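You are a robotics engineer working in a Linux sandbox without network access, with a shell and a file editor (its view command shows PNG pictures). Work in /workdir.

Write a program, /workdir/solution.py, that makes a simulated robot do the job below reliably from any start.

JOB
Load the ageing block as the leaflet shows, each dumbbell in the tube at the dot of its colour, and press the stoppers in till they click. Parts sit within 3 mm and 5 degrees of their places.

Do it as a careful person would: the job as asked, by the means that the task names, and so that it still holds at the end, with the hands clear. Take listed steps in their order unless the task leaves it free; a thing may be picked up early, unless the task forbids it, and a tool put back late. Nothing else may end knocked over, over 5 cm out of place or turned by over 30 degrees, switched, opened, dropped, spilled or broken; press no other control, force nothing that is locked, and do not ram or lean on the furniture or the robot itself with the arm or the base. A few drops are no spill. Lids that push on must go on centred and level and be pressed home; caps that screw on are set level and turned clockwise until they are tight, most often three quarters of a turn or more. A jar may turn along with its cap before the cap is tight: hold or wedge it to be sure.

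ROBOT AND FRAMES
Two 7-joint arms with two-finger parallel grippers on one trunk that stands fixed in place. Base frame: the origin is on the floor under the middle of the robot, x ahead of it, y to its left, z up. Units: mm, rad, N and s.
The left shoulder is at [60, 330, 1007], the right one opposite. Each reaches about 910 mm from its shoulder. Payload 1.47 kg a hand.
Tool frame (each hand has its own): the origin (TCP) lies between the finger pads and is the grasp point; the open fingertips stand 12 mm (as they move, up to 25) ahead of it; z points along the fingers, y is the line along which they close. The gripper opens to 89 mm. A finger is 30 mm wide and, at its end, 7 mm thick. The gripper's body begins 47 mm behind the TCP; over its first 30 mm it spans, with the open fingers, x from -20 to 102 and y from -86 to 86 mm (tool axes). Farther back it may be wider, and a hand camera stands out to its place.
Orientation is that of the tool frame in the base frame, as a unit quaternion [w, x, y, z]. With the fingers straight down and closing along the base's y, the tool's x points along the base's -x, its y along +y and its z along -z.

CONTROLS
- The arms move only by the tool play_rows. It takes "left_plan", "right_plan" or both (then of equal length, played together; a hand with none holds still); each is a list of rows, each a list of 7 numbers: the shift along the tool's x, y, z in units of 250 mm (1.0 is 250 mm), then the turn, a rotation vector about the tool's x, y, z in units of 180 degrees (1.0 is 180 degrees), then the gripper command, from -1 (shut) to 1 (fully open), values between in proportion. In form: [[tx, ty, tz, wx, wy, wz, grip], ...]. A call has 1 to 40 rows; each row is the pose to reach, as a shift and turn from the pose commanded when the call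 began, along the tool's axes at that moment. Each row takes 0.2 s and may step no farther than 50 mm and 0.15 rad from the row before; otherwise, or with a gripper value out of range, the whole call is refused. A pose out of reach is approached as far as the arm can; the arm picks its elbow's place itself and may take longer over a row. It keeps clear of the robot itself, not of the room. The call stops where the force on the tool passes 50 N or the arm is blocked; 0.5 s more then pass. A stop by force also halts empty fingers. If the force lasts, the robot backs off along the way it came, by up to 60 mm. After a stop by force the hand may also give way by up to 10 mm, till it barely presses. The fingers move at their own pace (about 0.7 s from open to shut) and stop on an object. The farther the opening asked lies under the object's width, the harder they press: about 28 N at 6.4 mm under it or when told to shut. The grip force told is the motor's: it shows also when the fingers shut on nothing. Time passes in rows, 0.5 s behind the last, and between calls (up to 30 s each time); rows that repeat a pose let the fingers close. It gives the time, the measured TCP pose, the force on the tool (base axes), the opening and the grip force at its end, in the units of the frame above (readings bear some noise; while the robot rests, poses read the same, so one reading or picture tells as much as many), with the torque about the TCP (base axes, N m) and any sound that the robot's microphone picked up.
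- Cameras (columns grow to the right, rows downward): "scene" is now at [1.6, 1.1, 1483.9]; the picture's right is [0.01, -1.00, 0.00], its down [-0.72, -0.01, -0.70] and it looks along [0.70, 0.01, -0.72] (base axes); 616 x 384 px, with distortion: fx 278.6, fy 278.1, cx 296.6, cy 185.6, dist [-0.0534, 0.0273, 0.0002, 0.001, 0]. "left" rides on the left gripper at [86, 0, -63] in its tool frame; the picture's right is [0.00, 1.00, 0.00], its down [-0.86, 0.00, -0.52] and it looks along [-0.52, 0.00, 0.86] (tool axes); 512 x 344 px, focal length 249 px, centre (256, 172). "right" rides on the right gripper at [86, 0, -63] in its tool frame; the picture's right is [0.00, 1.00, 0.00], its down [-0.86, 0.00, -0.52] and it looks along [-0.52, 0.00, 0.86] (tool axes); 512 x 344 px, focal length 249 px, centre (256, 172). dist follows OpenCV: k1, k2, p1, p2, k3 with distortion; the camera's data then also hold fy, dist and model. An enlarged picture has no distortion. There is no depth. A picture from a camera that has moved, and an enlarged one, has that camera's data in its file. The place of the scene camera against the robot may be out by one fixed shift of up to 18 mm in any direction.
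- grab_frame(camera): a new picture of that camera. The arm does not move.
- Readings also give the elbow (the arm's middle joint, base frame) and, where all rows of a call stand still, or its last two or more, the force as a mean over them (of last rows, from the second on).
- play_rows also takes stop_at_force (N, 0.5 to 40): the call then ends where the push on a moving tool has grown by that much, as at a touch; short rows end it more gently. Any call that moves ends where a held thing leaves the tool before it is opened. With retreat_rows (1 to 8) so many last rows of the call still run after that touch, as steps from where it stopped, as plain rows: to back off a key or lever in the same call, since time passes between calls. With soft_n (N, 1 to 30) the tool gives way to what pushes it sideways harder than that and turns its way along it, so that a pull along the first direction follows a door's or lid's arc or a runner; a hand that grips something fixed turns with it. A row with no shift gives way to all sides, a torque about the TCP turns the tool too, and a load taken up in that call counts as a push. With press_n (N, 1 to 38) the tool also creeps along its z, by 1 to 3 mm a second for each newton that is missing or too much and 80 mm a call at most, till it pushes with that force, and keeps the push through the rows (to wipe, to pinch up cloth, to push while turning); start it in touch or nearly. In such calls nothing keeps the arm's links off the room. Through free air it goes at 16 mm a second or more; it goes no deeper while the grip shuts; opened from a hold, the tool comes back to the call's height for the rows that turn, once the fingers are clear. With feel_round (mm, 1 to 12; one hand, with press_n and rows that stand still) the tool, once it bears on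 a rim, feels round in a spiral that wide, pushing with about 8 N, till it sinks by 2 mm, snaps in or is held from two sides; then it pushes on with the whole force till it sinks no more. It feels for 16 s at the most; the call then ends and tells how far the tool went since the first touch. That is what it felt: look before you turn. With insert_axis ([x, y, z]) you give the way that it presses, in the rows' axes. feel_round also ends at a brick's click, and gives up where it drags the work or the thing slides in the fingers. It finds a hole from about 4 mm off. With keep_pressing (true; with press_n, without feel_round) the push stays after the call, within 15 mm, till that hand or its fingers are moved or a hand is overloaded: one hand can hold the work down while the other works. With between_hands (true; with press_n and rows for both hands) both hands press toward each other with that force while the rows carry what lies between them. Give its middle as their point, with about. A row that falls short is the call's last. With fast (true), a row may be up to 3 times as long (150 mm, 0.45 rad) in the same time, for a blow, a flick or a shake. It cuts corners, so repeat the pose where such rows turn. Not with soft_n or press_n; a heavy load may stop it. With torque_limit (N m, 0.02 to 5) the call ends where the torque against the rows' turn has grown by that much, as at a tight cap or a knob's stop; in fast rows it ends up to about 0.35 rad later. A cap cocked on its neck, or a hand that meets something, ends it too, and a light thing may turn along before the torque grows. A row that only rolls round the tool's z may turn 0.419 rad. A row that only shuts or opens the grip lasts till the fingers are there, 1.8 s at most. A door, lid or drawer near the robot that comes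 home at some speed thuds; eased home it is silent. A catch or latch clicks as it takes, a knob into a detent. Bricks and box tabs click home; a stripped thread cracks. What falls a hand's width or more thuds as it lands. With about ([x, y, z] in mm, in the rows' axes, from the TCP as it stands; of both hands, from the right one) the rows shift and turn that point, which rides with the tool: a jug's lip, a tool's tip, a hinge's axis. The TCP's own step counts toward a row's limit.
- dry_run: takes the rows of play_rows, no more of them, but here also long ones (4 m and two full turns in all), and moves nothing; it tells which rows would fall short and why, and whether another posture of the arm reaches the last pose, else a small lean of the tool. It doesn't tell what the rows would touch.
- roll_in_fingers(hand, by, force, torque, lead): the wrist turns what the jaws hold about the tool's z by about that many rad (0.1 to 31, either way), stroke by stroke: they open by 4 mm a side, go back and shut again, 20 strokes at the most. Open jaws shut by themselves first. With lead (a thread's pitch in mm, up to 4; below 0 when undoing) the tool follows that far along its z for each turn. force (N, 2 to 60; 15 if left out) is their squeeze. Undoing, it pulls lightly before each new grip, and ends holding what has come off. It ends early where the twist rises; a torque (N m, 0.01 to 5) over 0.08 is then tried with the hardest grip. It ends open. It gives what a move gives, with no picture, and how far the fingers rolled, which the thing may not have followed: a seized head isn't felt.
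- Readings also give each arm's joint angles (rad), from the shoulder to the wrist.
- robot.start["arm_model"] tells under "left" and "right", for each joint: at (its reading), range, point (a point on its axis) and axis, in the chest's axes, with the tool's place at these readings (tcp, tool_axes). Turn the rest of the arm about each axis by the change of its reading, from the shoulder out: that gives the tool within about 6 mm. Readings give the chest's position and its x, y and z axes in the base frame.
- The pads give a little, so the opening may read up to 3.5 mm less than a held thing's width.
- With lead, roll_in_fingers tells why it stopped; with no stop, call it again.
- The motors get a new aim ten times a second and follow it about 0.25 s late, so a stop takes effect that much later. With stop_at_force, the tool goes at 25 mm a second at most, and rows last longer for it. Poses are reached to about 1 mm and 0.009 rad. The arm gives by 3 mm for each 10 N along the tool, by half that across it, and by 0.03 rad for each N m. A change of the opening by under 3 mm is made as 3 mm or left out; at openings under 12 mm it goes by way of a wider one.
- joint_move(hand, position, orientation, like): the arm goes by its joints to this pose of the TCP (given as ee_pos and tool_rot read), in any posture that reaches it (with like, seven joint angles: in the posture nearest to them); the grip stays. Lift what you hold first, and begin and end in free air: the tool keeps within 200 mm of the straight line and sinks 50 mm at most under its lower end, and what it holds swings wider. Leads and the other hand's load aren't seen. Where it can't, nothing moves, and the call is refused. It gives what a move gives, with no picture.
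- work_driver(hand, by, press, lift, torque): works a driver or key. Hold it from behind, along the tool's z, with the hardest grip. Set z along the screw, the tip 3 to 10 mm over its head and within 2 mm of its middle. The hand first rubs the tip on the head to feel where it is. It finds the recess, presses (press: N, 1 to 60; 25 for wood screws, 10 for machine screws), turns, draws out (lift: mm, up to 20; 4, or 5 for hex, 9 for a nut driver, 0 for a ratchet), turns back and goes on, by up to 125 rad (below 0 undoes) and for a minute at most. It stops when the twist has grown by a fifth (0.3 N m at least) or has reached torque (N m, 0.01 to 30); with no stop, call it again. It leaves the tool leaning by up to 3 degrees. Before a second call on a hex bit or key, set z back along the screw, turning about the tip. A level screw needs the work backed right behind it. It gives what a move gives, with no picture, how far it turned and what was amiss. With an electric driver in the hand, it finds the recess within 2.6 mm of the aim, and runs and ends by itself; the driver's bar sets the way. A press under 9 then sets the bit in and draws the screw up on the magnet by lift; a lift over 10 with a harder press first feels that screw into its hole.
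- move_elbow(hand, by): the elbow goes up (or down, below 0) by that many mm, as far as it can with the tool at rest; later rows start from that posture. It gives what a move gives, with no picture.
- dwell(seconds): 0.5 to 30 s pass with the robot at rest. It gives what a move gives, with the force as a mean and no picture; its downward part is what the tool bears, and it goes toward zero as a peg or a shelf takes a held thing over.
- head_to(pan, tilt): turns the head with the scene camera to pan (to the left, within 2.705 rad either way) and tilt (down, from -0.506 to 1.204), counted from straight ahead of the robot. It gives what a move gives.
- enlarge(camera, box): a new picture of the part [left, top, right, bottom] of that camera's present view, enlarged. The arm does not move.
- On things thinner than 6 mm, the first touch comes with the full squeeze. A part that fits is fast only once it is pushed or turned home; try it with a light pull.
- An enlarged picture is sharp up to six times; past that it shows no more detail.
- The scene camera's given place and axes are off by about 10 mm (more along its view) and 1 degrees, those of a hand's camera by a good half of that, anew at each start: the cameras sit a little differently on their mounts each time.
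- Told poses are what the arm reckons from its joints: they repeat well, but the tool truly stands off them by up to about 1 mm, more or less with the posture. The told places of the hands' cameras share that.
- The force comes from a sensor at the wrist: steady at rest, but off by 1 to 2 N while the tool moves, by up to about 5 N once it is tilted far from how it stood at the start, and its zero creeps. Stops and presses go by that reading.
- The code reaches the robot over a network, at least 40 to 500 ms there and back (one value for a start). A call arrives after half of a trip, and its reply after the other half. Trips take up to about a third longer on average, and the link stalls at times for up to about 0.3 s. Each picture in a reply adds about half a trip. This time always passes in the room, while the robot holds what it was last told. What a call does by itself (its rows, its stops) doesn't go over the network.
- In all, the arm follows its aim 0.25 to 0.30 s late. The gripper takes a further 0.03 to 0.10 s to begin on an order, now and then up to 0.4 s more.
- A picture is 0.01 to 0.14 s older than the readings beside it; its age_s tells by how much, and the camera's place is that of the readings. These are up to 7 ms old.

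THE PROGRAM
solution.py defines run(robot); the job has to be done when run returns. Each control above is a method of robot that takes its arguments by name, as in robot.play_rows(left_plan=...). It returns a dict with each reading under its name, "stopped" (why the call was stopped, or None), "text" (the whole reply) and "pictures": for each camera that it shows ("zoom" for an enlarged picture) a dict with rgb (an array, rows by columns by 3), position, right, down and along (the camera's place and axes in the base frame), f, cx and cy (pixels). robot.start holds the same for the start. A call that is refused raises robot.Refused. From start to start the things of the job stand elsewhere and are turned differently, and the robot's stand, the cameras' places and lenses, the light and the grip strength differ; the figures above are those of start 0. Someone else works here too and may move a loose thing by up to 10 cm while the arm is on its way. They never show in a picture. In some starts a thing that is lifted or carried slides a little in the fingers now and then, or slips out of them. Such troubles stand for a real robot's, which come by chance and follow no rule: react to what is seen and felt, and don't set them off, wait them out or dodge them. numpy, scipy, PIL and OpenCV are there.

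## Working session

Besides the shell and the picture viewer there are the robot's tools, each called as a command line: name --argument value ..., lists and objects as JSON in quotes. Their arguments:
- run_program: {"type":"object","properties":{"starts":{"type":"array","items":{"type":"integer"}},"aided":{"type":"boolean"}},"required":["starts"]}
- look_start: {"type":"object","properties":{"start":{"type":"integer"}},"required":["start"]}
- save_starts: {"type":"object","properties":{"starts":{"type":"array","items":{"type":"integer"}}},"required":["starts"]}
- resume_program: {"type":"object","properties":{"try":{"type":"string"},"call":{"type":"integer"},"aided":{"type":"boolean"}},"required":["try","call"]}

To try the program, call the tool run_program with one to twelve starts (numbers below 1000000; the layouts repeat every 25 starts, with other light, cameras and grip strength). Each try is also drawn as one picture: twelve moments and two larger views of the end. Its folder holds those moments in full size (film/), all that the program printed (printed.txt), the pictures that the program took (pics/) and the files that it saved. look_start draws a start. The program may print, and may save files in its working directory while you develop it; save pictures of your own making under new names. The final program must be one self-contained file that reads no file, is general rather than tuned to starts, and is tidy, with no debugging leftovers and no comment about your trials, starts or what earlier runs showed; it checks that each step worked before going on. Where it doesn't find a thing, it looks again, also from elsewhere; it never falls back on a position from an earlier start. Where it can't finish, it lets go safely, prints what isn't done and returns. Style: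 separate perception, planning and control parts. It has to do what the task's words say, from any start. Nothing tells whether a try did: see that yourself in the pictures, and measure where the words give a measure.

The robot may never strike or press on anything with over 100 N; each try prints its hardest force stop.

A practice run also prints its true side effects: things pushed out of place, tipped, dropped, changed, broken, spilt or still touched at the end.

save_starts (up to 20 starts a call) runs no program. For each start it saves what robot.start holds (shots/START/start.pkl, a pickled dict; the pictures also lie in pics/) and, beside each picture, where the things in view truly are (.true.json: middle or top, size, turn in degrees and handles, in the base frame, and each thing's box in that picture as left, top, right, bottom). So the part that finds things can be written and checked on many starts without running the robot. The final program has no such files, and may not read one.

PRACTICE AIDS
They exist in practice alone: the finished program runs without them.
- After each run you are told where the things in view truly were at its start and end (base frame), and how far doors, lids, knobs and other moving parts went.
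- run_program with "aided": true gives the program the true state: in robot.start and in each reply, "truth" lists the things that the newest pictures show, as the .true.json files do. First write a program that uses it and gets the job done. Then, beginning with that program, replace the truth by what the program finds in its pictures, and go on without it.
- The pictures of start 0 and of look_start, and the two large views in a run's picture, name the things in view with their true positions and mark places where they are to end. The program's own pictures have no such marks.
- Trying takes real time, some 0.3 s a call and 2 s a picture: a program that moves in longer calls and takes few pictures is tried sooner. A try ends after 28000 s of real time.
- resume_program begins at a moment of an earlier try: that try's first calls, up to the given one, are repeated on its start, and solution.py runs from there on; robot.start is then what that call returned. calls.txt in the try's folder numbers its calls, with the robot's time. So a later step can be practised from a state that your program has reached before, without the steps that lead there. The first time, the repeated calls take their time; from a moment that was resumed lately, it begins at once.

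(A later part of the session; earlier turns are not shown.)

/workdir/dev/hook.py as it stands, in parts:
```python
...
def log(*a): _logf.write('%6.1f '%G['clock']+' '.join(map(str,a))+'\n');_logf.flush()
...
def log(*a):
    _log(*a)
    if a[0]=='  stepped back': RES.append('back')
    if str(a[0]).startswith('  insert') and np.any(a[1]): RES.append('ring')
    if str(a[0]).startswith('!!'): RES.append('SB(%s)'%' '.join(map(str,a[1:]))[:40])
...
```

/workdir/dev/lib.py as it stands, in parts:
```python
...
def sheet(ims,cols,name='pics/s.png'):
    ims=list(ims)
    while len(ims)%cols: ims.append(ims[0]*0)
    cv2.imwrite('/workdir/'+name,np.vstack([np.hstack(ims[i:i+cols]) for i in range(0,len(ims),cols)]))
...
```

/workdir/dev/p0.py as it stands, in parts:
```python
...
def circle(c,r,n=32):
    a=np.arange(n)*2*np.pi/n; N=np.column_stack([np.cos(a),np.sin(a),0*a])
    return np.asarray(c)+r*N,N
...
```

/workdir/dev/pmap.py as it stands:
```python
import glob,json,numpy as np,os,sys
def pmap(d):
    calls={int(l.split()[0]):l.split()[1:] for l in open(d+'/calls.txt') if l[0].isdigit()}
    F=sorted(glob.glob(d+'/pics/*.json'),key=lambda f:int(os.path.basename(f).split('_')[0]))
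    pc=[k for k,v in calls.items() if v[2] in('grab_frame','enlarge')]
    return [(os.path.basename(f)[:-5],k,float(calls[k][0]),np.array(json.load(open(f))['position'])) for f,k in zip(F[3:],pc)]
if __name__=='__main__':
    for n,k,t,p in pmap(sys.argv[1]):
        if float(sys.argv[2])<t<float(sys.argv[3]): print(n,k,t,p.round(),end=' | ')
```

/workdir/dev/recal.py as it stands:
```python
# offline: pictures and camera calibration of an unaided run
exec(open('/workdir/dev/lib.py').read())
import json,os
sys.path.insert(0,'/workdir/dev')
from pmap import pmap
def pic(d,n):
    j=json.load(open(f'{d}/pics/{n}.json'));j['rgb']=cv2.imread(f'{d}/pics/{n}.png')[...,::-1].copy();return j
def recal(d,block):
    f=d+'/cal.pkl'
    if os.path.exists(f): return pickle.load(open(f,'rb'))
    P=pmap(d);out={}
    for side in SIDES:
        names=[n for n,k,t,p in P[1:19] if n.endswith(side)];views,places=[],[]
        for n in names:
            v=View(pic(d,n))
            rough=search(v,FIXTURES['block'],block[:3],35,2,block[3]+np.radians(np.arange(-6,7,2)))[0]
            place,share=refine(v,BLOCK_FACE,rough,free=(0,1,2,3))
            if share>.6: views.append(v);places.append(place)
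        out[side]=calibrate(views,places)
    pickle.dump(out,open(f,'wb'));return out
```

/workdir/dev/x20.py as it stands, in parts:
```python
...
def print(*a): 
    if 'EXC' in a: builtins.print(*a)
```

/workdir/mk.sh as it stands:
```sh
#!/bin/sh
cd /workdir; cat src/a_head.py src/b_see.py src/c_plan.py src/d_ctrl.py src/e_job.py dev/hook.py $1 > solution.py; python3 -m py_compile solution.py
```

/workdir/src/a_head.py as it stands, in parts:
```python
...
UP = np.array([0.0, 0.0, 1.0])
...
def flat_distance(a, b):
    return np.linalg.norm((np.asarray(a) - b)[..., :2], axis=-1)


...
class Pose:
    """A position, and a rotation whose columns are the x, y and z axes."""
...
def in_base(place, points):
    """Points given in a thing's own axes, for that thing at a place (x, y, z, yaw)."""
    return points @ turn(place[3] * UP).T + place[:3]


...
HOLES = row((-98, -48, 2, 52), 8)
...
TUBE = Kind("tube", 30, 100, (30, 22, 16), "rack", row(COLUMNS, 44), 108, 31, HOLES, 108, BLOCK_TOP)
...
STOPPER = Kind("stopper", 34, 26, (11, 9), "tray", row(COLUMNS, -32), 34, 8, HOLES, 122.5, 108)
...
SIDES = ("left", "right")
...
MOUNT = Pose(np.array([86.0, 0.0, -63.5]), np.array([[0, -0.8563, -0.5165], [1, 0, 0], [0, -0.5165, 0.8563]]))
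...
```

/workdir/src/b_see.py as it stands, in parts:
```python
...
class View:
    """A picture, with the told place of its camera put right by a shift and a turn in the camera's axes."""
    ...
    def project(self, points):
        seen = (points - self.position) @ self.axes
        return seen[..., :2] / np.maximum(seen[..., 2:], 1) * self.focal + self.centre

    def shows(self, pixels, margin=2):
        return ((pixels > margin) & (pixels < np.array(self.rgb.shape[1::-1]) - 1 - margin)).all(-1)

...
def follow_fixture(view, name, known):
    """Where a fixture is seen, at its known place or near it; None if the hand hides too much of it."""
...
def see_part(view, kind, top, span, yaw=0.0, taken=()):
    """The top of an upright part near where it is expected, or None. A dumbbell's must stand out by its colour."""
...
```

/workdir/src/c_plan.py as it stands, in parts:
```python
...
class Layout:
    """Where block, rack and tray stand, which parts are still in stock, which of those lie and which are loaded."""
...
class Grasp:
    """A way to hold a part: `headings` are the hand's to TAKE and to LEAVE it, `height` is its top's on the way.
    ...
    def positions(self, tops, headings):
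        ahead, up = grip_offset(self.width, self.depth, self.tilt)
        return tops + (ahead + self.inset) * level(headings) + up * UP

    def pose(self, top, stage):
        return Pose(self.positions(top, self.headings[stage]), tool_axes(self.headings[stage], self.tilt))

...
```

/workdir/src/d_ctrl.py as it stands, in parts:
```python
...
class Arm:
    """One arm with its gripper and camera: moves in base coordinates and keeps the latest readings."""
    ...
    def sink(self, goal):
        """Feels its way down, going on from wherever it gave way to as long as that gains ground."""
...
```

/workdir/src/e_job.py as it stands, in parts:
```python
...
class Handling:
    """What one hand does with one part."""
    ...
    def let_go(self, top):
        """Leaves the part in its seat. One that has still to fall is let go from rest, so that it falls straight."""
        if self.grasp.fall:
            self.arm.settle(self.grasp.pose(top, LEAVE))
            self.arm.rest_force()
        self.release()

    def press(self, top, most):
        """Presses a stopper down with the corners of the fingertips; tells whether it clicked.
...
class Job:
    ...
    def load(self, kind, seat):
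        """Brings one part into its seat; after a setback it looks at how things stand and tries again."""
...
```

```bash
cd /workdir && cat dev/probe.py; ls runs | tail -20; grep -n "def restore" -A25 dev/*.py | head -60; cat src/b_see.py
```

```text
# dev: resumed anywhere; tells the truth about dumbbells, tubes and stoppers as the cameras show them
def run(robot):
    s=robot.start;print(s['right_ee_pos'],s['right_contact_force'],s['right_opening'],s.get('stopped'))
    seen={}
    for cam in ('right','left','scene'):
        for t in robot.grab_frame(camera=cam)['truth']:
            if t['name'] in('small dumbbell','ageing tube','stopper') and flat_distance(t['centre'],np.array([734,29,0]))<15: seen[t['name'],tuple(t['centre'])]=t
    for (n,c),t in seen.items(): print(n[-8:],c,t['tilt'],t['yaw'],end='; ')
087_start20
088_start21
088_start22
088_start23
088_start24
089_start21
089_start22
090_start21
091_start21
092_start21
093_start107
093_start128
093_start21
093_start22
094_start22
095_start200
095_start201
095_start202
095_start203
095_start204
dev/mkstate.py:6:def restore(robot):
dev/mkstate.py-7-    job=Job(Spy(robot));L=job.layout
dev/mkstate.py-8-    L.places={k:np.array(v) for k,v in STATE['places'].items()}
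dev/mkstate.py-9-    for s,c in STATE['corr'].items(): job.arms[s].correction=np.array(c)
dev/mkstate.py-10-    for k in KINDS[:STATE['n']]:
dev/mkstate.py-11-        for i in range(4): L.loaded.add((k,i));del L.stock[k,i]
dev/mkstate.py-12-    return job
dev/mkstate.py-13-''')
--
dev/rig.py:2:def restore(robot,stage):
dev/rig.py-3-    n=int(os.getcwd().split('start')[-1]);ST=pickle.load(open('/workdir/dev/states2.pkl','rb'))[n][stage]
dev/rig.py-4-    job=Job(Spy(robot));L=job.layout
dev/rig.py-5-    L.places={k:np.array(v) for k,v in ST['places'].items()}
dev/rig.py-6-    for s,c in ST['corr'].items(): job.arms[s].correction=np.array(c)
dev/rig.py-7-    for k in KINDS[:1+['tube','dumbbell','stopper'].index(stage)]:
dev/rig.py-8-        for i in range(4): L.loaded.add((k,i));del L.stock[k,i]
dev/rig.py-9-    job.dumbbell_slots=[2,0,3,1]
dev/rig.py-10-    return job,n
dev/rig.py:11:def restore_at(robot,d,clock,loaded):
dev/rig.py-12-    S=[s for s in pickle.load(open('/workdir/runs/'+d+'/snaps.pkl','rb')) if s['clock']<=clock]
dev/rig.py-13-    job=Job(Spy(robot));L=job.layout;L.places={k:np.array(v) for k,v in S[-1]['places'].items()}
dev/rig.py-14-    for s in S: job.arms[s['side']].correction=s['corr']
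dev/rig.py-15-    job.dumbbell_slots=[2,0,3,1]
dev/rig.py-16-    for k,i in loaded: L.loaded.add((k,i));del L.stock[k,job.dumbbell_slots[i] if k is DUMBBELL else i]
dev/rig.py-17-    return job
--
dev/state.py:3:def restore(robot):
dev/state.py-4-    job=Job(Spy(robot));L=job.layout
dev/state.py-5-    L.places={k:np.array(v) for k,v in STATE['places'].items()}
dev/state.py-6-    for s,c in STATE['corr'].items(): job.arms[s].correction=np.array(c)
dev/state.py-7-    for k in KINDS[:STATE['n']]:
dev/state.py-8-        for i in range(4): L.loaded.add((k,i));del L.stock[k,i]
dev/state.py-9-    return job
--
dev/x10.py:3:def restore(robot,n_kinds=1):
dev/x10.py-4-    n=int(os.getcwd().split('start')[-1]);ST=pickle.load(open('/workdir/dev/states.pkl','rb'))[n]
dev/x10.py-5-    job=Job(Spy(robot));L=job.layout
dev/x10.py-6-    L.places={k:np.array(v) for k,v in ST['places'].items()}
dev/x10.py-7-    for s,c in ST['corr'].items(): job.arms[s].correction=np.array(c)
dev/x10.py-8-    for k in KINDS[:n_kinds]:
dev/x10.py-9-        for i in range(4): L.loaded.add((k,i));del L.stock[k,i]
dev/x10.py-10-    job.dumbbell_slots=[2,0,3,1]
dev/x10.py-11-    return job,n
dev/x10.py-12-VARIANTS=json.load(open('/workdir/dev/variants.json'))
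dev/x10.py-13-def run(robot):
dev/x10.py-14-    job,n=restore(robot);L=job.layout;rnd=random.SystemRandom();out=[]
dev/x10.py-15-    order=[VARIANTS[k%len(VARIANTS)] for k in range(4)];rnd.shuffle(order)
dev/x10.py-16-    for seat,V in zip(plan_seats(L,DUMBBELL),order):
dev/x10.py-17-        depth,gap=V['depth'],V['gap']+rnd.uniform(0,V.get('jit',.4))
dev/x10.py-18-        object.__setattr__(DUMBBELL,'grip_depths',(depth,));object.__setattr__(DUMBBELL,'falls',(21.5+depth+gap,))
dev/x10.py-19-        job.tried=[];kind=DUMBBELL;slot=job.dumbbell_slots[seat]
dev/x10.py-20-        try:
dev/x10.py-21-            with job.holding(kind,[slot],L.seat_top(kind,seat)) as hand:
dev/x10.py-22-                arm=hand.arm
dev/x10.py-23-                hand.bring(L.seat_top(kind,seat),LEAVE,kind.mouth+5);hand.sight_block(L.seat_top(kind,seat),kind.mouth+5)
dev/x10.py-24-                fo=hand.foot_offset(np.zeros(3));aim=L.seat_top(kind,seat)+hand.grasp.fall*UP-fo
dev/x10.py-25-                arm.settle(hand.over(aim,LEAVE,kind.mouth+5));arm.move(hand.grasp.pose(aim+6*UP,LEAVE),step=5,stop_at_force=4)
dev/x10.py-26-                short=arm.feel_down(hand.grasp.pose(aim,LEAVE),2)
dev/x10.py-27-                if short>.8 or arm.stopped: aim=aim+(short+.7)*UP
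dev/x10.py-28-                arm.settle(hand.grasp.pose(aim,LEAVE));F=arm.rest_force();arm.look_closely(aim-37*UP,60);h=near(kind,aim);P=arm.pose


# ---------------------------------------------------------------- perception

FAINT_EDGE, FAINT_HUE = 0.012, 0.12
LEANING_TOP = 9.2
ALL_ROUND = np.radians(np.arange(0, 360, 2.5))
TAB_LINE = row(np.linspace(-4, 4, 9), 0)


def level_grid(centre, half, step):
    ticks = np.arange(-half, half + 1) * step
    return centre + np.stack(np.broadcast_arrays(ticks[:, None], ticks[None], 0.0), -1)


class View:
    """A picture, with the told place of its camera put right by a shift and a turn in the camera's axes."""

    def __init__(self, picture, correction=np.zeros(6)):
        self.rgb = np.asarray(picture["rgb"], np.float32)
        self.tones = np.log(self.rgb + 20)
        self.focal, self.centre = picture["f"], np.array([picture["cx"], picture["cy"]]) - 0.5
        axes = Rotation.from_matrix(np.column_stack([picture["right"], picture["down"], picture["along"]]))
        self.told = Pose(np.array(picture["position"], float), axes.as_matrix())
        self.correct(correction)

    def correct(self, correction):
        self.position = self.told.position + self.told.axes @ correction[:3]
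        self.axes = self.told.axes @ turn(correction[3:])

    @property
    def tool_position(self):
        """Where the TCP is, going by the camera's told place."""
        return self.told.point(-MOUNT.position @ MOUNT.axes)

    def by_colour(self):
        """The same view with differences of mere brightness toned down."""
        view = copy.copy(self)
        view.tones = self.tones - 0.7 * self.tones.mean(-1, keepdims=True)
        return view

    def project(self, points):
        seen = (points - self.position) @ self.axes
        return seen[..., :2] / np.maximum(seen[..., 2:], 1) * self.focal + self.centre

    def shows(self, pixels, margin=2):
        return ((pixels > margin) & (pixels < np.array(self.rgb.shape[1::-1]) - 1 - margin)).all(-1)

    def sample(self, image, pixels):
        return cv2.remap(image, pixels.astype(np.float32), None, cv2.INTER_LINEAR, borderMode=cv2.BORDER_REPLICATE)

    def colour(self, points):
        return np.median(self.sample(self.rgb, self.project(points)[None])[0], axis=0)

    def hue(self, points):
        tones = self.sample(self.tones, self.project(points)[None])[0]
        return np.median(tones - tones.mean(1, keepdims=True), axis=0)

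    def edge_map(self, centre, half, step):
        """Edge directions (as doubled angles) on a level square round the centre, fading where edges are weak."""
        pixels = self.project(level_grid(centre, half, step))
        coarseness = step * self.focal / max(self.position[2] - centre[2], 50)
        plan = self.sample(cv2.GaussianBlur(self.tones, (0, 0), max(0.6 * coarseness, 0.6)), pixels)
        slope = cv2.Scharr(plan, -1, 0, 1, scale=1 / 32) + 1j * cv2.Scharr(plan, -1, 1, 0, scale=1 / 32)
        power = (abs(slope) ** 2).mean(-1)
        around = cv2.GaussianBlur(power, (0, 0), 1.5)
        doubled = (slope ** 2).mean(-1) / (0.5 * (power + around) + FAINT_EDGE ** 2) * self.shows(pixels)
        return np.dstack([doubled.real, doubled.imag]).astype(np.float32)

    def edges(self, shape, reach):
        """For each point of a shape the nearest clear edge across it: its pixel, its normal and if there is one."""
        pixels = self.project(shape.points)
        tangent = self.project(shape.points + 0.5 * np.cross(UP, shape.normals)) - pixels
        tangent /= np.linalg.norm(tangent, axis=1, keepdims=True) + 1e-9
        normal = tangent @ [[0, -1], [1, 0]]
        normal *= np.sign((normal * (self.project(shape.points + 0.5 * shape.normals) - pixels)).sum(1))[:, None]
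        ticks = np.arange(-int(reach) - 4, int(reach) + 4.1, 0.5)
        lines = pixels[:, None] + normal[:, None] * ticks[:, None]
        profile = np.mean([self.sample(self.rgb, lines + tangent[:, None] * k) for k in (-1.5, 0, 1.5)], 0)
        slope = ndimage.gaussian_filter1d(profile, 2, axis=1, order=1, mode="nearest") * 2
        rise = np.where(shape.bright[:, None], -slope.mean(2), np.sqrt((slope ** 2).mean(2)))
        peaks = (rise >= np.roll(rise, 1, 1)) & (rise > np.roll(rise, -1, 1)) & (abs(ticks) <= reach) & (rise > 1)
        best = np.argmax(peaks * rise * np.exp(-(ticks / reach) ** 2), 1).clip(1, len(ticks) - 2)
        before, at, after = (rise[np.arange(len(best)), best + k] for k in (-1, 0, 1))
        offset = ticks[best] + 0.25 * (before - after) / np.minimum(before - 2 * at + after, -1e-6)
        return pixels + normal * offset[:, None], normal, peaks.any(1) & self.shows(pixels, reach + 2)


@dataclass(frozen=True)
class Shape:
    """Level outlines as points with outward normals; `bright` marks those that are brighter inside."""
    points: np.ndarray
    normals: np.ndarray
    bright: np.ndarray

    def __add__(self, other):
        return Shape(*map(np.concatenate, zip(vars(self).values(), vars(other).values())))

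    def at(self, place, growth=0.0):
        """The shape at a place (x, y, z, yaw), its outlines moved outward by the growth."""
        points = self.points + self.normals * np.reshape(growth, (-1, 1))
        return Shape(in_base(place, points), self.normals @ turn(place[3] * UP).T, self.bright)


def rings(radius, centres=np.zeros(3), count=36, bright=False):
    normals = level(np.arange(count) * 2 * np.pi / count)
    points = (np.reshape(centres, (-1, 1, 3)) + radius * normals).reshape(-1, 3)
    return Shape(points, np.resize(normals, points.shape), np.full(len(points), bright))


def boxes(length, width, centres=np.zeros(3), spacing=5.0, bright=False):
    points, normals = [], []
    for side, (out, along) in enumerate([(length, width), (width, length)] * 2):
        normal, count = level(side * np.pi / 2), max(int(along / spacing), 1)
        ticks = (np.arange(count) - (count - 1) / 2) * along / (count + 1)
        points += list(normal * out / 2 + np.cross(UP, normal) * ticks[:, None])
        normals += [normal] * count
    points = (np.reshape(centres, (-1, 1, 3)) + points).reshape(-1, 3)
    return Shape(points, np.resize(normals, points.shape), np.full(len(points), bright))


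def silhouette(lengths, half_widths, height):
    """The outline of a part that lies along x, from its half widths at rising x."""
    side = np.column_stack([lengths, half_widths, np.full(len(lengths), height)])
    corners = np.vstack([side * [1, -1, 1], side[::-1]])
    edges = np.roll(corners, -1, 0) - corners
    points = (corners[:, None] + edges[:, None] * np.linspace(0.15, 0.85, 6)[:, None]).reshape(-1, 3)
    return Shape(points, np.repeat([unit(np.cross(edge, UP)) for edge in edges], 6, 0), np.full(len(points), False))


BLOCK_FACE = boxes(250, 80, BLOCK_TOP * UP, bright=True) + rings(9, DOTS + BLOCK_TOP * UP, 24)
BOARD = boxes(*BOARD_SIZE, BOARD_TOP * UP) + boxes(90.5, 13, [-60, -72, BOARD_TOP])
FIXTURES = {"block": BLOCK_FACE + rings(16.3, HOLES + BLOCK_TOP * UP, 16),
            "rack": BOARD + boxes(210, 44, [0, 44, 30.5]) + boxes(21.5, 14, DUMBBELL.slots + 24.5 * UP, 3),
            "tray": BOARD + boxes(210, 28, [0, 44, 41]) + rings(17, STOPPER.slots + 34 * UP, 12)}
DUMBBELL_FOOT = Shape(np.array([[1.2, y, 0] for y in range(-4, 6)] + [[1.2, 6.2, z] for z in range(2, 10)]),
                      np.repeat(np.eye(3)[:2], [10, 8], axis=0), np.full(18, False))
TOPS = {TUBE: rings(15, count=48) + rings(13, count=48) + rings(15.2, [-8 * UP, -16 * UP], 48),
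        DUMBBELL: boxes(12.4, 3.1, spacing=0.6),
        STOPPER: rings(16.85, -UP, 48) + rings(5.65) + rings(4, -1.65 * UP),
        VENT: rings(3.5, count=24) + rings(1.8, count=24) + rings(7.5, -22 * UP, 24),
        THERMOMETER: rings(16.5, count=60, bright=True)}
SILHOUETTES = {DUMBBELL: silhouette((-37.5, -25, -18.7, -12.5, 12.5, 18.7, 25, 37.5),
                                    (6.2, 6.2, 3.5, 2, 2, 3.5, 6.2, 6.2), DUMBBELL_THICKNESS / 2),
               VENT: silhouette((-32.5, -4.5, -4.5, 10.5, 10.5, 32.5), (3.5, 3.5, 7.5, 7.5, 3.5, 3.5), 0.0)}


def search(view, shape, centre, span, step, yaws=(0.0,), taken=()):
    """The place within a span of the centre, and off the taken ones, where the shape meets most edges; its score."""
    size = int(np.linalg.norm(shape.points[:, :2], axis=1).max() / step) + 2
    moves = int(span / step) + 1
    layers = {height: view.edge_map(centre + height * UP, size + moves, step) for height in set(shape.points[:, 2])}
    grid = level_grid(centre, moves, step)
    barred = np.any([flat_distance(grid, centre) > span] + [flat_distance(grid, other) < 15 for other in taken], 0)
    best = (-np.inf, None)
    for yaw in yaws:
        turned, score = shape.at(np.array([0, 0, 0, yaw])), -2.0 * barred
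        cells = np.round(turned.points[:, :2] / step).astype(int) + size
        doubled = level(2 * np.arctan2(turned.normals[:, 1], turned.normals[:, 0]))[:, :2]
        for height, edge_map in layers.items():
            pattern, own = np.zeros((2 * size + 1, 2 * size + 1, 2), np.float32), shape.points[:, 2] == height
            np.add.at(pattern, tuple(cells[own].T), doubled[own])
            score = score + cv2.matchTemplate(edge_map, pattern, cv2.TM_CCORR) / len(cells)
        if score.max() > best[0]:
            best = score.max(), np.r_[grid.reshape(-1, 3)[score.argmax()], yaw]
    return best[1], best[0]


def edge_misses(view, shape, edges):
    pixels, normals, found = edges
    return ((view.project(shape.points) - pixels) * normals).sum(1)[found]


def refine(view, shape, place, free=(0, 1, 3)):
    """Fits the free ones of x, y, z and yaw to the edges near the shape; the place and the share that fits."""
    freedom = np.eye(4)[list(free)] * [1, 1, 1, 0.01]
    change = np.zeros(len(free) + 1)
    for reach in (5, 3, 2):
        edges = view.edges(shape.at(place + change[1:] @ freedom, change[0]), reach)

        def misses(trial):
            return np.r_[edge_misses(view, shape.at(place + trial[1:] @ freedom, trial[0]), edges),
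                         trial[0] * 2, trial[1:] * 0.02]

        fit = least_squares(misses, change, loss="cauchy", f_scale=reach / 4)
        change = fit.x
    return place + change[1:] @ freedom, (abs(fit.fun[:-len(change)]) < 1).sum() / len(shape.points)


def calibrate(views, places):
    """From several views of the block: the correction of the camera's mount, the block's place and the misfit."""
    edges = [view.edges(BLOCK_FACE.at(place), 2.5) for view, place in zip(views, places)]
    start = np.r_[np.zeros(6), places[0], 0, 0, np.zeros(6 * len(views))]
    spread = np.r_[6, 6, 10, [0.012] * 3, 50, 50, 30, 1, 1, 1, np.tile([0.25] * 3 + [0.0007] * 3, len(views))]

    def misses(state):
        face, parts = BLOCK_FACE.at(state[6:10], np.where(BLOCK_FACE.bright, *state[10:12])), []
        for view, found, wobble in zip(views, edges, state[12:].reshape(-1, 6)):
            view.correct(state[:6] + wobble)
            parts.append(edge_misses(view, face, found))
        return np.concatenate(parts + [(state - start) / spread * 0.6])

    fit = least_squares(misses, start, loss="soft_l1", x_scale=spread)
    fit = least_squares(misses, fit.x, loss="cauchy", f_scale=0.7, x_scale=spread)
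    return fit.x[:6], fit.x[6:10], np.median(abs(fit.fun[:-len(start)]))


def match_colours(first, second):
    """For each colour of the first set the index of its like in the second."""
    hues = []
    for colours in (first, second):
        tones = np.log(np.array(colours) + 10)
        tones -= tones.mean(1, keepdims=True)
        tones -= tones.mean(0)
        hues.append(tones / np.linalg.norm(tones, axis=1, keepdims=True))
    return linear_sum_assignment(hues[0] @ hues[1].T, maximize=True)[1].tolist()


def see_fixture(view, name, spot):
    """The place of the block, the rack or the tray anywhere near a spot, or None."""
    rough, score = search(view, FIXTURES[name], spot, 170, 3, ALL_ROUND)
    place, share = refine(view, FIXTURES[name], rough)
    rivals = [search(view, shape, place[:3], 6, 3, [place[3]])[1] for other, shape in FIXTURES.items() if other != name]
    log('  see', name, place, '%.2f %.2f' % (score, share), np.array(rivals))
    return place if score > max(0.5, *rivals) and share > 0.55 else None


def follow_fixture(view, name, known):
    """Where a fixture is seen, at its known place or near it; None if the hand hides too much of it."""
    rough, score = search(view, FIXTURES[name], known[:3], 6, 2, known[3] + np.radians([-2, 0, 2]))
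    other, rival = search(view, FIXTURES[name], known[:3], 120, 2, known[3] + np.radians(np.arange(-30, 31, 2)))
    place, share = refine(view, FIXTURES[name], other if rival > score + 0.07 else rough)
    log('  track', name, place - known, '%.2f/%.2f %.2f' % (score, rival, share))
    return place if max(score, rival) > 0.42 and share > 0.3 else None


def see_part(view, kind, top, span, yaw=0.0, taken=()):
    """The top of an upright part near where it is expected, or None. A dumbbell's must stand out by its colour."""
    view = view.by_colour() if kind is DUMBBELL else view
    rough, score = search(view, TOPS[kind], top, span, 0.4 if span < 30 else 0.8, [yaw], taken)
    place, share = refine(view, TOPS[kind], rough, free=(0, 1))
    log('  locate', kind.name, place[:3] - top, '%.2f %.2f' % (score, share))
    if kind is DUMBBELL and np.ptp(view.hue(in_base(place, TAB_LINE)) - view.hue(rings(12, top).points)) < FAINT_HUE:
        return None
    return place[:3] if score > (0.42 if kind is TUBE else 0.62) and share > 0.3 else None


def see_held_stopper(view, top):
    """The top of a stopper in the fingers, at whatever height it has slid to, or None."""
    rough, score = max((search(view, TOPS[STOPPER], top - drop * UP, 6, 0.4) for drop in (0, 3, 6, 9)),
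                       key=lambda found: found[1])
    place, share = refine(view, TOPS[STOPPER], rough, free=(0, 1, 2))
    log('  held stopper', place[:3] - top, '%.2f %.2f' % (score, share))
    return place[:3] if score > 0.5 and share > 0.3 else None


def see_lying(view, kind, spot, span):
    """The place of a part that lies near a spot, with the yaw from its lower end to its top, or None."""
    rough, score = search(view, SILHOUETTES[kind], spot, span, 0.6 if span < 30 else 1.4, ALL_ROUND)
    place, share = refine(view, SILHOUETTES[kind], rough)
    log('  lying', kind.name, place, '%.2f %.2f' % (score, share))
    return place if score > (0.92 if kind is DUMBBELL else 0.6) and share > 0.3 else None


def see_dumbbell(view, middle):
    """Looking down a tube: how far the dumbbell's top and its foot are off the middle, or None.

    An upright one shows just its top. A leaning one shows a face as well, which ends dark on the tube's floor.
    """
    grid = level_grid(np.zeros(3), 46, 0.25)
    inside = flat_distance(grid, 0) < 11.3
    tones = cv2.GaussianBlur(view.sample(view.tones, view.project(middle + grid)), (0, 0), 2)
    hues = (tones - tones.mean(-1, keepdims=True))[inside]
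    hues -= np.median(hues, 0)
    strength = np.linalg.norm(hues, axis=1)
    own = hues[strength > np.percentile(strength, 93)].mean(0)
    patch = grid[inside][hues @ own > 0.55 * own @ own]
    offset, leans = patch.mean(0), len(patch) * 0.25 ** 2 > 1.65 * DUMBBELL.width * DUMBBELL_THICKNESS
    rough = offset * (LEANING_TOP / np.linalg.norm(offset) if leans else 1)
    place, score = search(view, TOPS[DUMBBELL], middle + rough, 1.5, 0.3, ALL_ROUND[:72])
    log('  dumbbell', own, offset, len(patch) / 16, '%.2f' % score, place[:3] - middle)
    if score + 2 * np.linalg.norm(own) < 1:
        return None
    if not leans:
        return offset, offset
    top, lean = place[:3] - middle, level(place[3] + np.pi / 2)
    lean *= np.sign(lean @ offset)
    floor = view.sample(view.tones, view.project(middle - DUMBBELL.length * UP + grid)).mean(-1)
    shade = cv2.GaussianBlur(floor, (0, 0), 1)[inside]
    heel = np.percentile(grid[inside][shade < (np.median(shade) + shade.min()) / 2] @ lean, 2)
    return top, top - lean * max(top @ lean - heel - DUMBBELL_THICKNESS / 2, 4)


def see_foot(view, foot, heading):
    """The lower end of a dumbbell that hangs by its edges, or None. A finger may hide the edge nearer the camera."""
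    yaw = heading + ((view.position - foot) @ level(heading) < 0) * np.pi
    ahead, aside, _ = (view.position - foot) @ turn(yaw * UP)
    mirror = [1, -np.copysign(1, aside), 1]
    shape = replace(DUMBBELL_FOOT, points=DUMBBELL_FOOT.points * mirror, normals=DUMBBELL_FOOT.normals * mirror)
    rough, score = search(view, shape, foot, 5.5, 0.25, [yaw])
    place, share = refine(view, shape, rough, free=(0, 1))
    log('  foot', place[:3] - foot, '%.0f %.2f %.2f' % (ahead, score, share))
    return place[:3] if ahead > 25 and score > 0.8 and share > 0.7 else None
```

```bash
cd /workdir && cat > dev/t_204.py <<'E'
exec(open('/workdir/dev/recal.py').read())
d='runs/095_start204'
cal=recal(d,np.array([664,-54,830,np.radians(-58)]))
print(cal)
P={k:(n,t,p) for n,k,t,p in pmap(d)}
for k in sorted(P):
    if 570<k<710: print(k,P[k])
def V(k):
    n=P[k][0];j=pic(d,n)
    side=n.split('_')[1]
    if side=='zoom':
        kk=max(q for q in P if q<k and not P[q][0].endswith('zoom'));side=P[kk][0].split('_')[1]
    return View(j,cal[side][0]),side
B=cal['right'][1]
for a,b,c,e,seat in((583,584,610,611,3),(650,651,676,677,2)):
    v,s=V(a);pl=follow_fixture(v,'block',B);top=in_base(pl,HOLES[seat]+108*UP)
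    aside=see_part(V(b)[0],TUBE,top,6)-top;print(s,pl,'aside',aside)
    v,s=V(c);pl=follow_fixture(v,'block',B);top=in_base(pl,HOLES[seat]+122.5*UP)+aside;print(s,pl,'top',top)
    print('tool',v.tool_position, np.degrees(np.arccos(-(v.told.axes@MOUNT.axes.T)[2,2])),np.degrees(Pose(0,v.told.axes@MOUNT.axes.T).heading))
E
python dev/t_204.py
```

```text
{'left': (array([-0.3 ,  6.28, -8.13,  0.01, -0.  , -0.  ]), array([663.85, -54.3 , 829.84,  -1.02]), np.float64(0.08417795619339968)), 'right': (array([ 2.5 , -2.78,  6.96,  0.01,  0.01,  0.01]), array([664.62, -53.09, 830.86,  -1.01]), np.float64(0.0871269566214804))}
577 ('632_right', 1008.8, array([ 699.2,  -93.7, 1107.1]))
578 ('633_zoom', 1009.4, array([ 699.2,  -93.7, 1107.1]))
583 ('638_right', 1015.0, array([ 699.7,  -93. , 1108.6]))
584 ('639_zoom', 1015.6, array([ 699.7,  -93. , 1108.6]))
591 ('647_left', 1033.1, array([ 562. , -273.6, 1165.4]))
595 ('651_zoom', 1037.3, array([ 593.7, -303.7, 1017.1]))
610 ('666_left', 1056.9, array([ 721. , -109. , 1095.1]))
611 ('667_zoom', 1057.5, array([ 721.1, -108.8, 1095.1]))
636 ('693_zoom', 1107.2, array([ 721.4, -110.4, 1108.5]))
644 ('701_right', 1122.7, array([ 672.2,  -50.3, 1107.2]))
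645 ('702_zoom', 1123.3, array([ 672.2,  -50.3, 1107.2]))
650 ('707_right', 1129.8, array([ 672.3,  -49.9, 1108.8]))
651 ('708_zoom', 1130.4, array([ 672.3,  -49.9, 1108.8]))
657 ('715_right', 1140.2, array([ 612.2, -438.7, 1163.3]))
661 ('719_zoom', 1144.5, array([ 642.3, -452. , 1017.9]))
676 ('734_right', 1165.5, array([ 697.8,  -62.1, 1095.2]))
677 ('735_zoom', 1166.0, array([ 697.8,  -62.2, 1095.3]))
701 ('760_zoom', 1211.8, array([ 696.7,  -63.5, 1109. ]))
707 ('766_right', 1219.8, array([ 646.1,   -8.2, 1107.4]))
708 ('767_zoom', 1220.3, array([ 646.1,   -8.2, 1107.4]))
right [664.45 -52.96 830.86  -1.01] aside [-0.54  0.31  0.  ]Traceback (most recent call last):
  File "/workdir/dev/t_204.py", line 18, in <module>
    v,s=V(c);pl=follow_fixture(v,'block',B);top=in_base(pl,HOLES[seat]+122.5*UP)+aside;print(s,pl,'top',top)
                                                ~~~~~~~^^^^^^^^^^^^^^^^^^^^^^^^^
  File "<string>", line 86, in in_base
TypeError: 'NoneType' object is not subscriptable
```

```bash
cd /workdir && sed -n 300,316p src/e_job.py && cat > dev/x21.py <<'E'
# dev: resumed with a stopper held over its tube; logs the truth after each call
import json,os
CFG=json.load(open('/workdir/dev/cfg.json'))
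def run(robot):
    try:
        side=CFG['side'];arm=Arm(robot,side);arm.grip=30
        mid=np.array(CFG['tube']+[888.]);other=[s for s in SIDES if s!=side][0]
        known={}
        def tell(tag,pics=True):
            T=list(G['truth'])
            if pics:
                for cam in (side,'scene',other):
                    T+=robot.grab_frame(camera=cam).get('truth') or []
                    if all(any(t['name']==n and flat_distance(t['centre'],mid)<15 for t in T) for n in('small dumbbell','ageing tube','stopper')): break
            o={t['name'][-5:]:(t['centre'],t['tilt']) for t in T if t['name'] in('small dumbbell','ageing tube','stopper') and flat_distance(t['centre'],mid)<15}
            log(tag,arm.pose.position,arm.force,o)
        tell('start')
        _play=Arm.play
        def play(s,path,**k):
            r=_play(s,path,**k);tell('  play%d %s'%(len(path),'snap' if 'snap' in s.text else ''),CFG.get('pics',True) and False);return r
        Arm.play=play
        tilt=np.arccos(-arm.pose.axes[2,2]);h=arm.pose.heading
        g=Grasp(side,34,11,tilt,0,1000,(h,h));L=Layout();L.places['block']=np.array([664.,-54,830,np.radians(-58)])
        class S: layout=L;use=staticmethod(lambda s:arm)
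        hand=Handling(S,g,STOPPER,0)
        aim=arm.pose.position-g.positions(np.zeros(3),h);log('aim',aim,np.degrees(tilt),np.degrees(h));aim[2]=952.5
        log('sink',arm.sink(g.pose(aim,1)));tell('sunk')
        hand.let_go(aim);tell('left')
        hand.press(np.r_[CFG['top'],952.5],30);tell('pressed')
    except Exception as e: log(traceback.format_exc());print('EXC',repr(e)[:80])
E
echo '{"side":"left","tube":[698,-93],"top":[697.9,-93]}' > dev/cfg.json; ./mk.sh dev/x21.py
```

```text
    def sight_block(self, top, mouth):
        """Measures the block from over the goal or, where the hand hides it there, from a little farther back."""
        grasp, heading = self.grasp, self.grasp.headings[LEAVE]
        if self.surveyor.follow(self.arm, "block"):
            return
        obstacles = self.layout.obstacles(without=(self.source, top))
        for behind in top - np.outer((60, 120), level(heading)):
            if (way_is_clear(replace(grasp, headings=(heading, heading)), self.kind, top, behind, obstacles)
                    and self.arm.can_follow(grasp.raised(top, LEAVE), grasp.raised(behind, LEAVE))):
                self.rise()
                self.arm.go(grasp.raised(behind, LEAVE), step=20)
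                log('  stepped back')
                if self.surveyor.follow(self.arm, "block"):
                    break
        if flat_distance(self.arm.pose.position, grasp.raised(top, LEAVE).position) > 20:
            self.bring(top, LEAVE, mouth)
```

resume_program --try "095_start204" --call 615 --aided true

```text
start 204: the program ran to its end; ended at 1063 s after 1 calls; force stops 0; side effects: ta stopper0 is still touched; picture: runs/096_start204/film.png
truly, at the start (base frame, mm): ageing block middle [664.0, -54.0, 855.0], turned -58.0 degrees; ageing tube middle [744.0, 328.0, 888.0], turned -108.0 degrees; small dumbbell middle [635.0, 251.0, 875.0], turned -108.0 degrees; vent pipe middle [645.0, -255.0, 873.0], turned -75.0 degrees; ageing tube middle [727.0, 277.0, 888.0], turned -108.0 degrees; small dumbbell middle [669.0, 353.0, 875.0], turned -108.0 degrees; vent pipe middle [657.0, -298.0, 873.0], turned -75.0 degrees; ageing tube middle [710.0, 226.0, 888.0], turned -108.0 degrees; small dumbbell middle [618.0, 199.0, 875.0], turned -108.0 degrees; vent pipe middle [668.0, -340.0, 873.0], turned -75.0 degrees; ageing tube middle [692.0, 175.0, 888.0], turned -108.0 degrees; small dumbbell middle [652.0, 302.0, 875.0], turned -108.0 degrees; vent pipe middle [679.0, -383.0, 873.0], turned -75.0 degrees; dial thermometer middle [690.0, -426.0, 875.0], turned -75.0 degrees; stopper middle [574.0, -283.0, 851.0], turned -75.0 degrees; stopper middle [588.0, -335.0, 851.0], turned -75.0 degrees
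truly, at the end (base frame, mm): ageing block middle [664.0, -54.0, 855.0], turned -58.0 degrees; ageing tube middle [618.0, 33.0, 888.0], turned -133.0 degrees; vent pipe middle [645.0, -254.0, 873.0], turned -74.0 degrees; ageing tube middle [644.0, -8.0, 888.0], turned -124.0 degrees; small dumbbell middle [645.0, -7.0, 879.0], turned -58.0 degrees; vent pipe middle [656.0, -297.0, 873.0], turned -75.0 degrees; ageing tube middle [671.0, -51.0, 888.0], turned -123.0 degrees; small dumbbell middle [671.0, -51.0, 879.0], turned -58.0 degrees; vent pipe middle [668.0, -340.0, 873.0], turned -75.0 degrees; ageing tube middle [697.0, -93.0, 888.0], turned -118.0 degrees; small dumbbell middle [697.0, -93.0, 879.0], turned 121.0 degrees; vent pipe middle [679.0, -383.0, 873.0], turned -75.0 degrees; dial thermometer middle [690.0, -426.0, 875.0], turned -75.0 degrees; stopper middle [698.0, -93.0, 962.0], turned -65.0 degrees; stopper middle [588.0, -335.0, 851.0], turned -75.0 degrees; stopper middle [602.0, -387.0, 851.0], turned -75.0 degrees
EXC AttributeError("'NoneType' object has no attribute 'hand'")
```

```bash
cd /workdir; sed -i "s/side=CFG\['side'\];/G['job']=type('J',(),{'hand':None});side=CFG['side'];/" dev/x21.py; ./mk.sh dev/x21.py
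```

```text
(no output)
```

resume_program --try "095_start204" --call 615 --aided true

```text
start 204: the program ran to its end; ended at 1111 s after 25 calls; force stops 0; side effects: none; picture: runs/097_start204/film.png
truly, at the start (base frame, mm): ageing block middle [664.0, -54.0, 855.0], turned -58.0 degrees; ageing tube middle [744.0, 328.0, 888.0], turned -108.0 degrees; small dumbbell middle [635.0, 251.0, 875.0], turned -108.0 degrees; vent pipe middle [645.0, -255.0, 873.0], turned -75.0 degrees; ageing tube middle [727.0, 277.0, 888.0], turned -108.0 degrees; small dumbbell middle [669.0, 353.0, 875.0], turned -108.0 degrees; vent pipe middle [657.0, -298.0, 873.0], turned -75.0 degrees; ageing tube middle [710.0, 226.0, 888.0], turned -108.0 degrees; small dumbbell middle [618.0, 199.0, 875.0], turned -108.0 degrees; vent pipe middle [668.0, -340.0, 873.0], turned -75.0 degrees; ageing tube middle [692.0, 175.0, 888.0], turned -108.0 degrees; small dumbbell middle [652.0, 302.0, 875.0], turned -108.0 degrees; vent pipe middle [679.0, -383.0, 873.0], turned -75.0 degrees; dial thermometer middle [690.0, -426.0, 875.0], turned -75.0 degrees; stopper middle [574.0, -283.0, 851.0], turned -75.0 degrees; stopper middle [588.0, -335.0, 851.0], turned -75.0 degrees
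truly, at the end (base frame, mm): ageing block middle [664.0, -54.0, 855.0], turned -58.0 degrees; ageing tube middle [618.0, 33.0, 888.0], turned -133.0 degrees; vent pipe middle [645.0, -254.0, 873.0], turned -74.0 degrees; ageing tube middle [644.0, -8.0, 888.0], turned -124.0 degrees; small dumbbell middle [645.0, -7.0, 879.0], turned -58.0 degrees; vent pipe middle [656.0, -297.0, 873.0], turned -75.0 degrees; ageing tube middle [671.0, -51.0, 888.0], turned -123.0 degrees; small dumbbell middle [671.0, -51.0, 879.0], turned -58.0 degrees; vent pipe middle [668.0, -340.0, 873.0], turned -75.0 degrees; ageing tube middle [698.0, -93.0, 888.0], turned -118.0 degrees; small dumbbell middle [698.0, -93.0, 879.0], turned 121.0 degrees; vent pipe middle [679.0, -383.0, 873.0], turned -75.0 degrees; dial thermometer middle [690.0, -426.0, 875.0], turned -75.0 degrees; stopper middle [698.0, -93.0, 939.0], turned -65.0 degrees; stopper middle [588.0, -335.0, 851.0], turned -75.0 degrees; stopper middle [602.0, -387.0, 851.0], turned -75.0 degrees
```

```bash
cd /workdir; cat $(ls -d runs/* | tail -1)/log.txt
```

```text
1062.6 start [695.9 -92.  993.4] [-0.7  0.1  0.1] {' tube': ([697.0, -93.0, 888.0], 0), 'bbell': ([697.0, -93.0, 879.0], 0), 'opper': ([698.0, -93.0, 962.0], 0)}
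1062.6 aim [698.16 -93.6  975.99] 37.25787736468401 -35.31172005342898
1069.8   play30  [695.5 -91.9 971.2] [-0.5  0.1  2.3] {' tube': ([698.0, -93.0, 888.0], 0), 'bbell': ([698.0, -93.0, 879.0], 0), 'opper': ([698.0, -93.0, 940.0], 0)}
1069.8 sink 1.285584081654406
1069.8 sunk [695.5 -91.9 971.2] [-0.5  0.1  2.3] {' tube': ([698.0, -93.0, 888.0], 0), 'bbell': ([698.0, -93.0, 879.0], 0), 'opper': ([698.0, -93.0, 940.0], 0)}
1071.6   play1  [696.4 -91.4 969.9] [-0.81  0.09  0.55] {' tube': ([698.0, -93.0, 888.0], 0), 'bbell': ([698.0, -93.0, 879.0], 0), 'opper': ([698.0, -93.0, 940.0], 0)}
1073.2   play4  [695.8 -91.2 995.6] [-0.4  0.2  0. ] {' tube': ([698.0, -93.0, 888.0], 0), 'bbell': ([698.0, -93.0, 879.0], 0), 'opper': ([698.0, -93.0, 940.0], 0)}
1073.2 left [695.8 -91.2 995.6] [-0.4  0.2  0. ] {' tube': ([698.0, -93.0, 888.0], 0), 'bbell': ([698.0, -93.0, 879.0], 0), 'opper': ([698.0, -93.0, 940.0], 0)}
1074.8   play1  [695.6 -91.4 995.9] [-0.43  0.25  0.1 ] {' tube': ([698.0, -93.0, 888.0], 0), 'bbell': ([698.0, -93.0, 879.0], 0), 'opper': ([698.0, -93.0, 940.0], 0)}
1075.8   play1  [695.5 -91.2 985.9] [-1.  -0.1  0.6] {' tube': ([698.0, -93.0, 888.0], 0), 'bbell': ([698.0, -93.0, 879.0], 0), 'opper': ([698.0, -93.0, 940.0], 0)}
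1076.7   play1  [695.5 -91.1 985.2] [-0.9  0.   0.4] {' tube': ([698.0, -93.0, 888.0], 0), 'bbell': ([698.0, -93.0, 879.0], 0), 'opper': ([698.0, -93.0, 940.0], 0)}
1077.7   play1  [695.2 -91.3 985.1] [-0.6  0.1  0.4] {' tube': ([698.0, -93.0, 888.0], 0), 'bbell': ([698.0, -93.0, 879.0], 0), 'opper': ([698.0, -93.0, 940.0], 0)}
1078.7   play1  [695.7 -90.9 985.6] [-0.9  0.1  0. ] {' tube': ([698.0, -93.0, 888.0], 0), 'bbell': ([698.0, -93.0, 879.0], 0), 'opper': ([698.0, -93.0, 940.0], 0)}
1080.0   play3  [695.4 -91.1 985.4] [-0.8   0.24  0.17] {' tube': ([698.0, -93.0, 888.0], 0), 'bbell': ([698.0, -93.0, 879.0], 0), 'opper': ([698.0, -93.0, 940.0], 0)}
1082.8   play10  [695.5 -91.4 982.7] [-0.93  0.69  2.99] {' tube': ([698.0, -93.0, 888.0], 0), 'bbell': ([698.0, -93.0, 879.0], 0), 'opper': ([698.0, -93.0, 940.0], 0)}
1085.0   play7  [695.1 -90.9 982.6] [-0.66  0.03  5.71] {' tube': ([698.0, -93.0, 888.0], 0), 'bbell': ([697.0, -93.0, 879.0], 0), 'opper': ([698.0, -93.0, 940.0], 0)}
1087.2   play7  [695.5 -90.9 982.5] [-1.06 -0.04  8.26] {' tube': ([698.0, -93.0, 888.0], 0), 'bbell': ([698.0, -93.0, 879.0], 0), 'opper': ([698.0, -93.0, 940.0], 0)}
1089.3   play7  [695.1 -91.1 982.4] [-0.73 -0.01 10.75] {' tube': ([698.0, -93.0, 888.0], 0), 'bbell': ([698.0, -93.0, 879.0], 0), 'opper': ([698.0, -93.0, 940.0], 0)}
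1091.5   play7  [695.3 -91.  982.3] [-0.75 -0.1  12.96] {' tube': ([698.0, -93.0, 888.0], 0), 'bbell': ([698.0, -93.0, 879.0], 0), 'opper': ([698.0, -93.0, 940.0], 0)}
1093.7   play7  [695.  -91.  982.3] [-0.58  0.27 15.35] {' tube': ([698.0, -93.0, 888.0], 0), 'bbell': ([698.0, -93.0, 879.0], 0), 'opper': ([698.0, -93.0, 940.0], 0)}
1095.9   play7  [695.  -90.8 982.2] [-0.84  0.37 18.23] {' tube': ([698.0, -93.0, 888.0], 0), 'bbell': ([698.0, -93.0, 879.0], 0), 'opper': ([698.0, -93.0, 940.0], 0)}
1098.1   play7  [694.7 -90.8 982.2] [-0.51  0.05 20.73] {' tube': ([698.0, -93.0, 888.0], 0), 'bbell': ([698.0, -93.0, 879.0], 0), 'opper': ([698.0, -93.0, 940.0], 0)}
1100.3   play7 snap [694.7 -91.2 981.3] [-0.73  0.57 22.66] {' tube': ([698.0, -93.0, 888.0], 0), 'bbell': ([698.0, -93.0, 879.0], 0), 'opper': ([698.0, -93.0, 939.0], 0)}
1100.3   press True [ 0.07  0.33 22.49]
1108.5   play37  [696.1 -91.4 984.4] [-0.71  0.22  0.22] {' tube': ([698.0, -93.0, 888.0], 0), 'bbell': ([698.0, -93.0, 879.0], 0), 'opper': ([698.0, -93.0, 939.0], 0)}
1109.5   play1  [ 696.1  -90.9 1005.8] [-0.5  0.4  0.3] {' tube': ([698.0, -93.0, 888.0], 0), 'bbell': ([698.0, -93.0, 879.0], 0), 'opper': ([698.0, -93.0, 939.0], 0)}
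1110.7   play1  [ 695.9  -91.3 1006.7] [-0.79  0.29  0.17] {' tube': ([698.0, -93.0, 888.0], 0), 'bbell': ([698.0, -93.0, 879.0], 0), 'opper': ([698.0, -93.0, 939.0], 0)}
1110.7 pressed [ 695.9  -91.3 1006.7] [-0.79  0.29  0.17] {' tube': ([698.0, -93.0, 888.0], 0), 'bbell': ([698.0, -93.0, 879.0], 0), 'opper': ([698.0, -93.0, 939.0], 0)}
```

```bash
cd /workdir && cat > dev/t_204b.py <<'E'
exec(open('/workdir/dev/recal.py').read())
d='runs/095_start204'
cal=recal(d,np.array([664,-54,830,np.radians(-58)]));B=np.array([664.2,-53.7,830,-1.013])
ims=[]
for n,k,t,p in pmap(d):
    if k<575 or k>1010 or n.endswith('zoom'): continue
    side=n.split('_')[1];v=View(pic(d,n),cal[side][0])
    mid=in_base(B,np.array([27,8,75.]));q=v.project(mid)
    if not v.shows(q,5) or ((mid-v.position)@v.axes)[2]<50: continue
    s=v.focal/np.linalg.norm(mid-v.position)*55
    M=np.array([[150/s,0,150-q[0]*150/s],[0,150/s,150-q[1]*150/s]])
    im=cv2.warpAffine(v.rgb[...,::-1].astype('u1'),M,(300,300),flags=cv2.INTER_CUBIC)
    im=(255*(im/255.)**.6).astype('u1')
    for seat in (2,3):
        for z in (52,70,86.5):
            a=v.project(in_base(B,HOLES[seat]+z*UP));a=M@np.r_[a,1];cv2.circle(im,tuple(a.astype(int)),1,(0,0,255),-1)
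    cv2.putText(im,'%d %s'%(k,side),(2,14),0,.5,(255,0,0),1);ims.append(im)
sheet(ims,5)
E
python dev/t_204b.py
```

```text
(no output)
```

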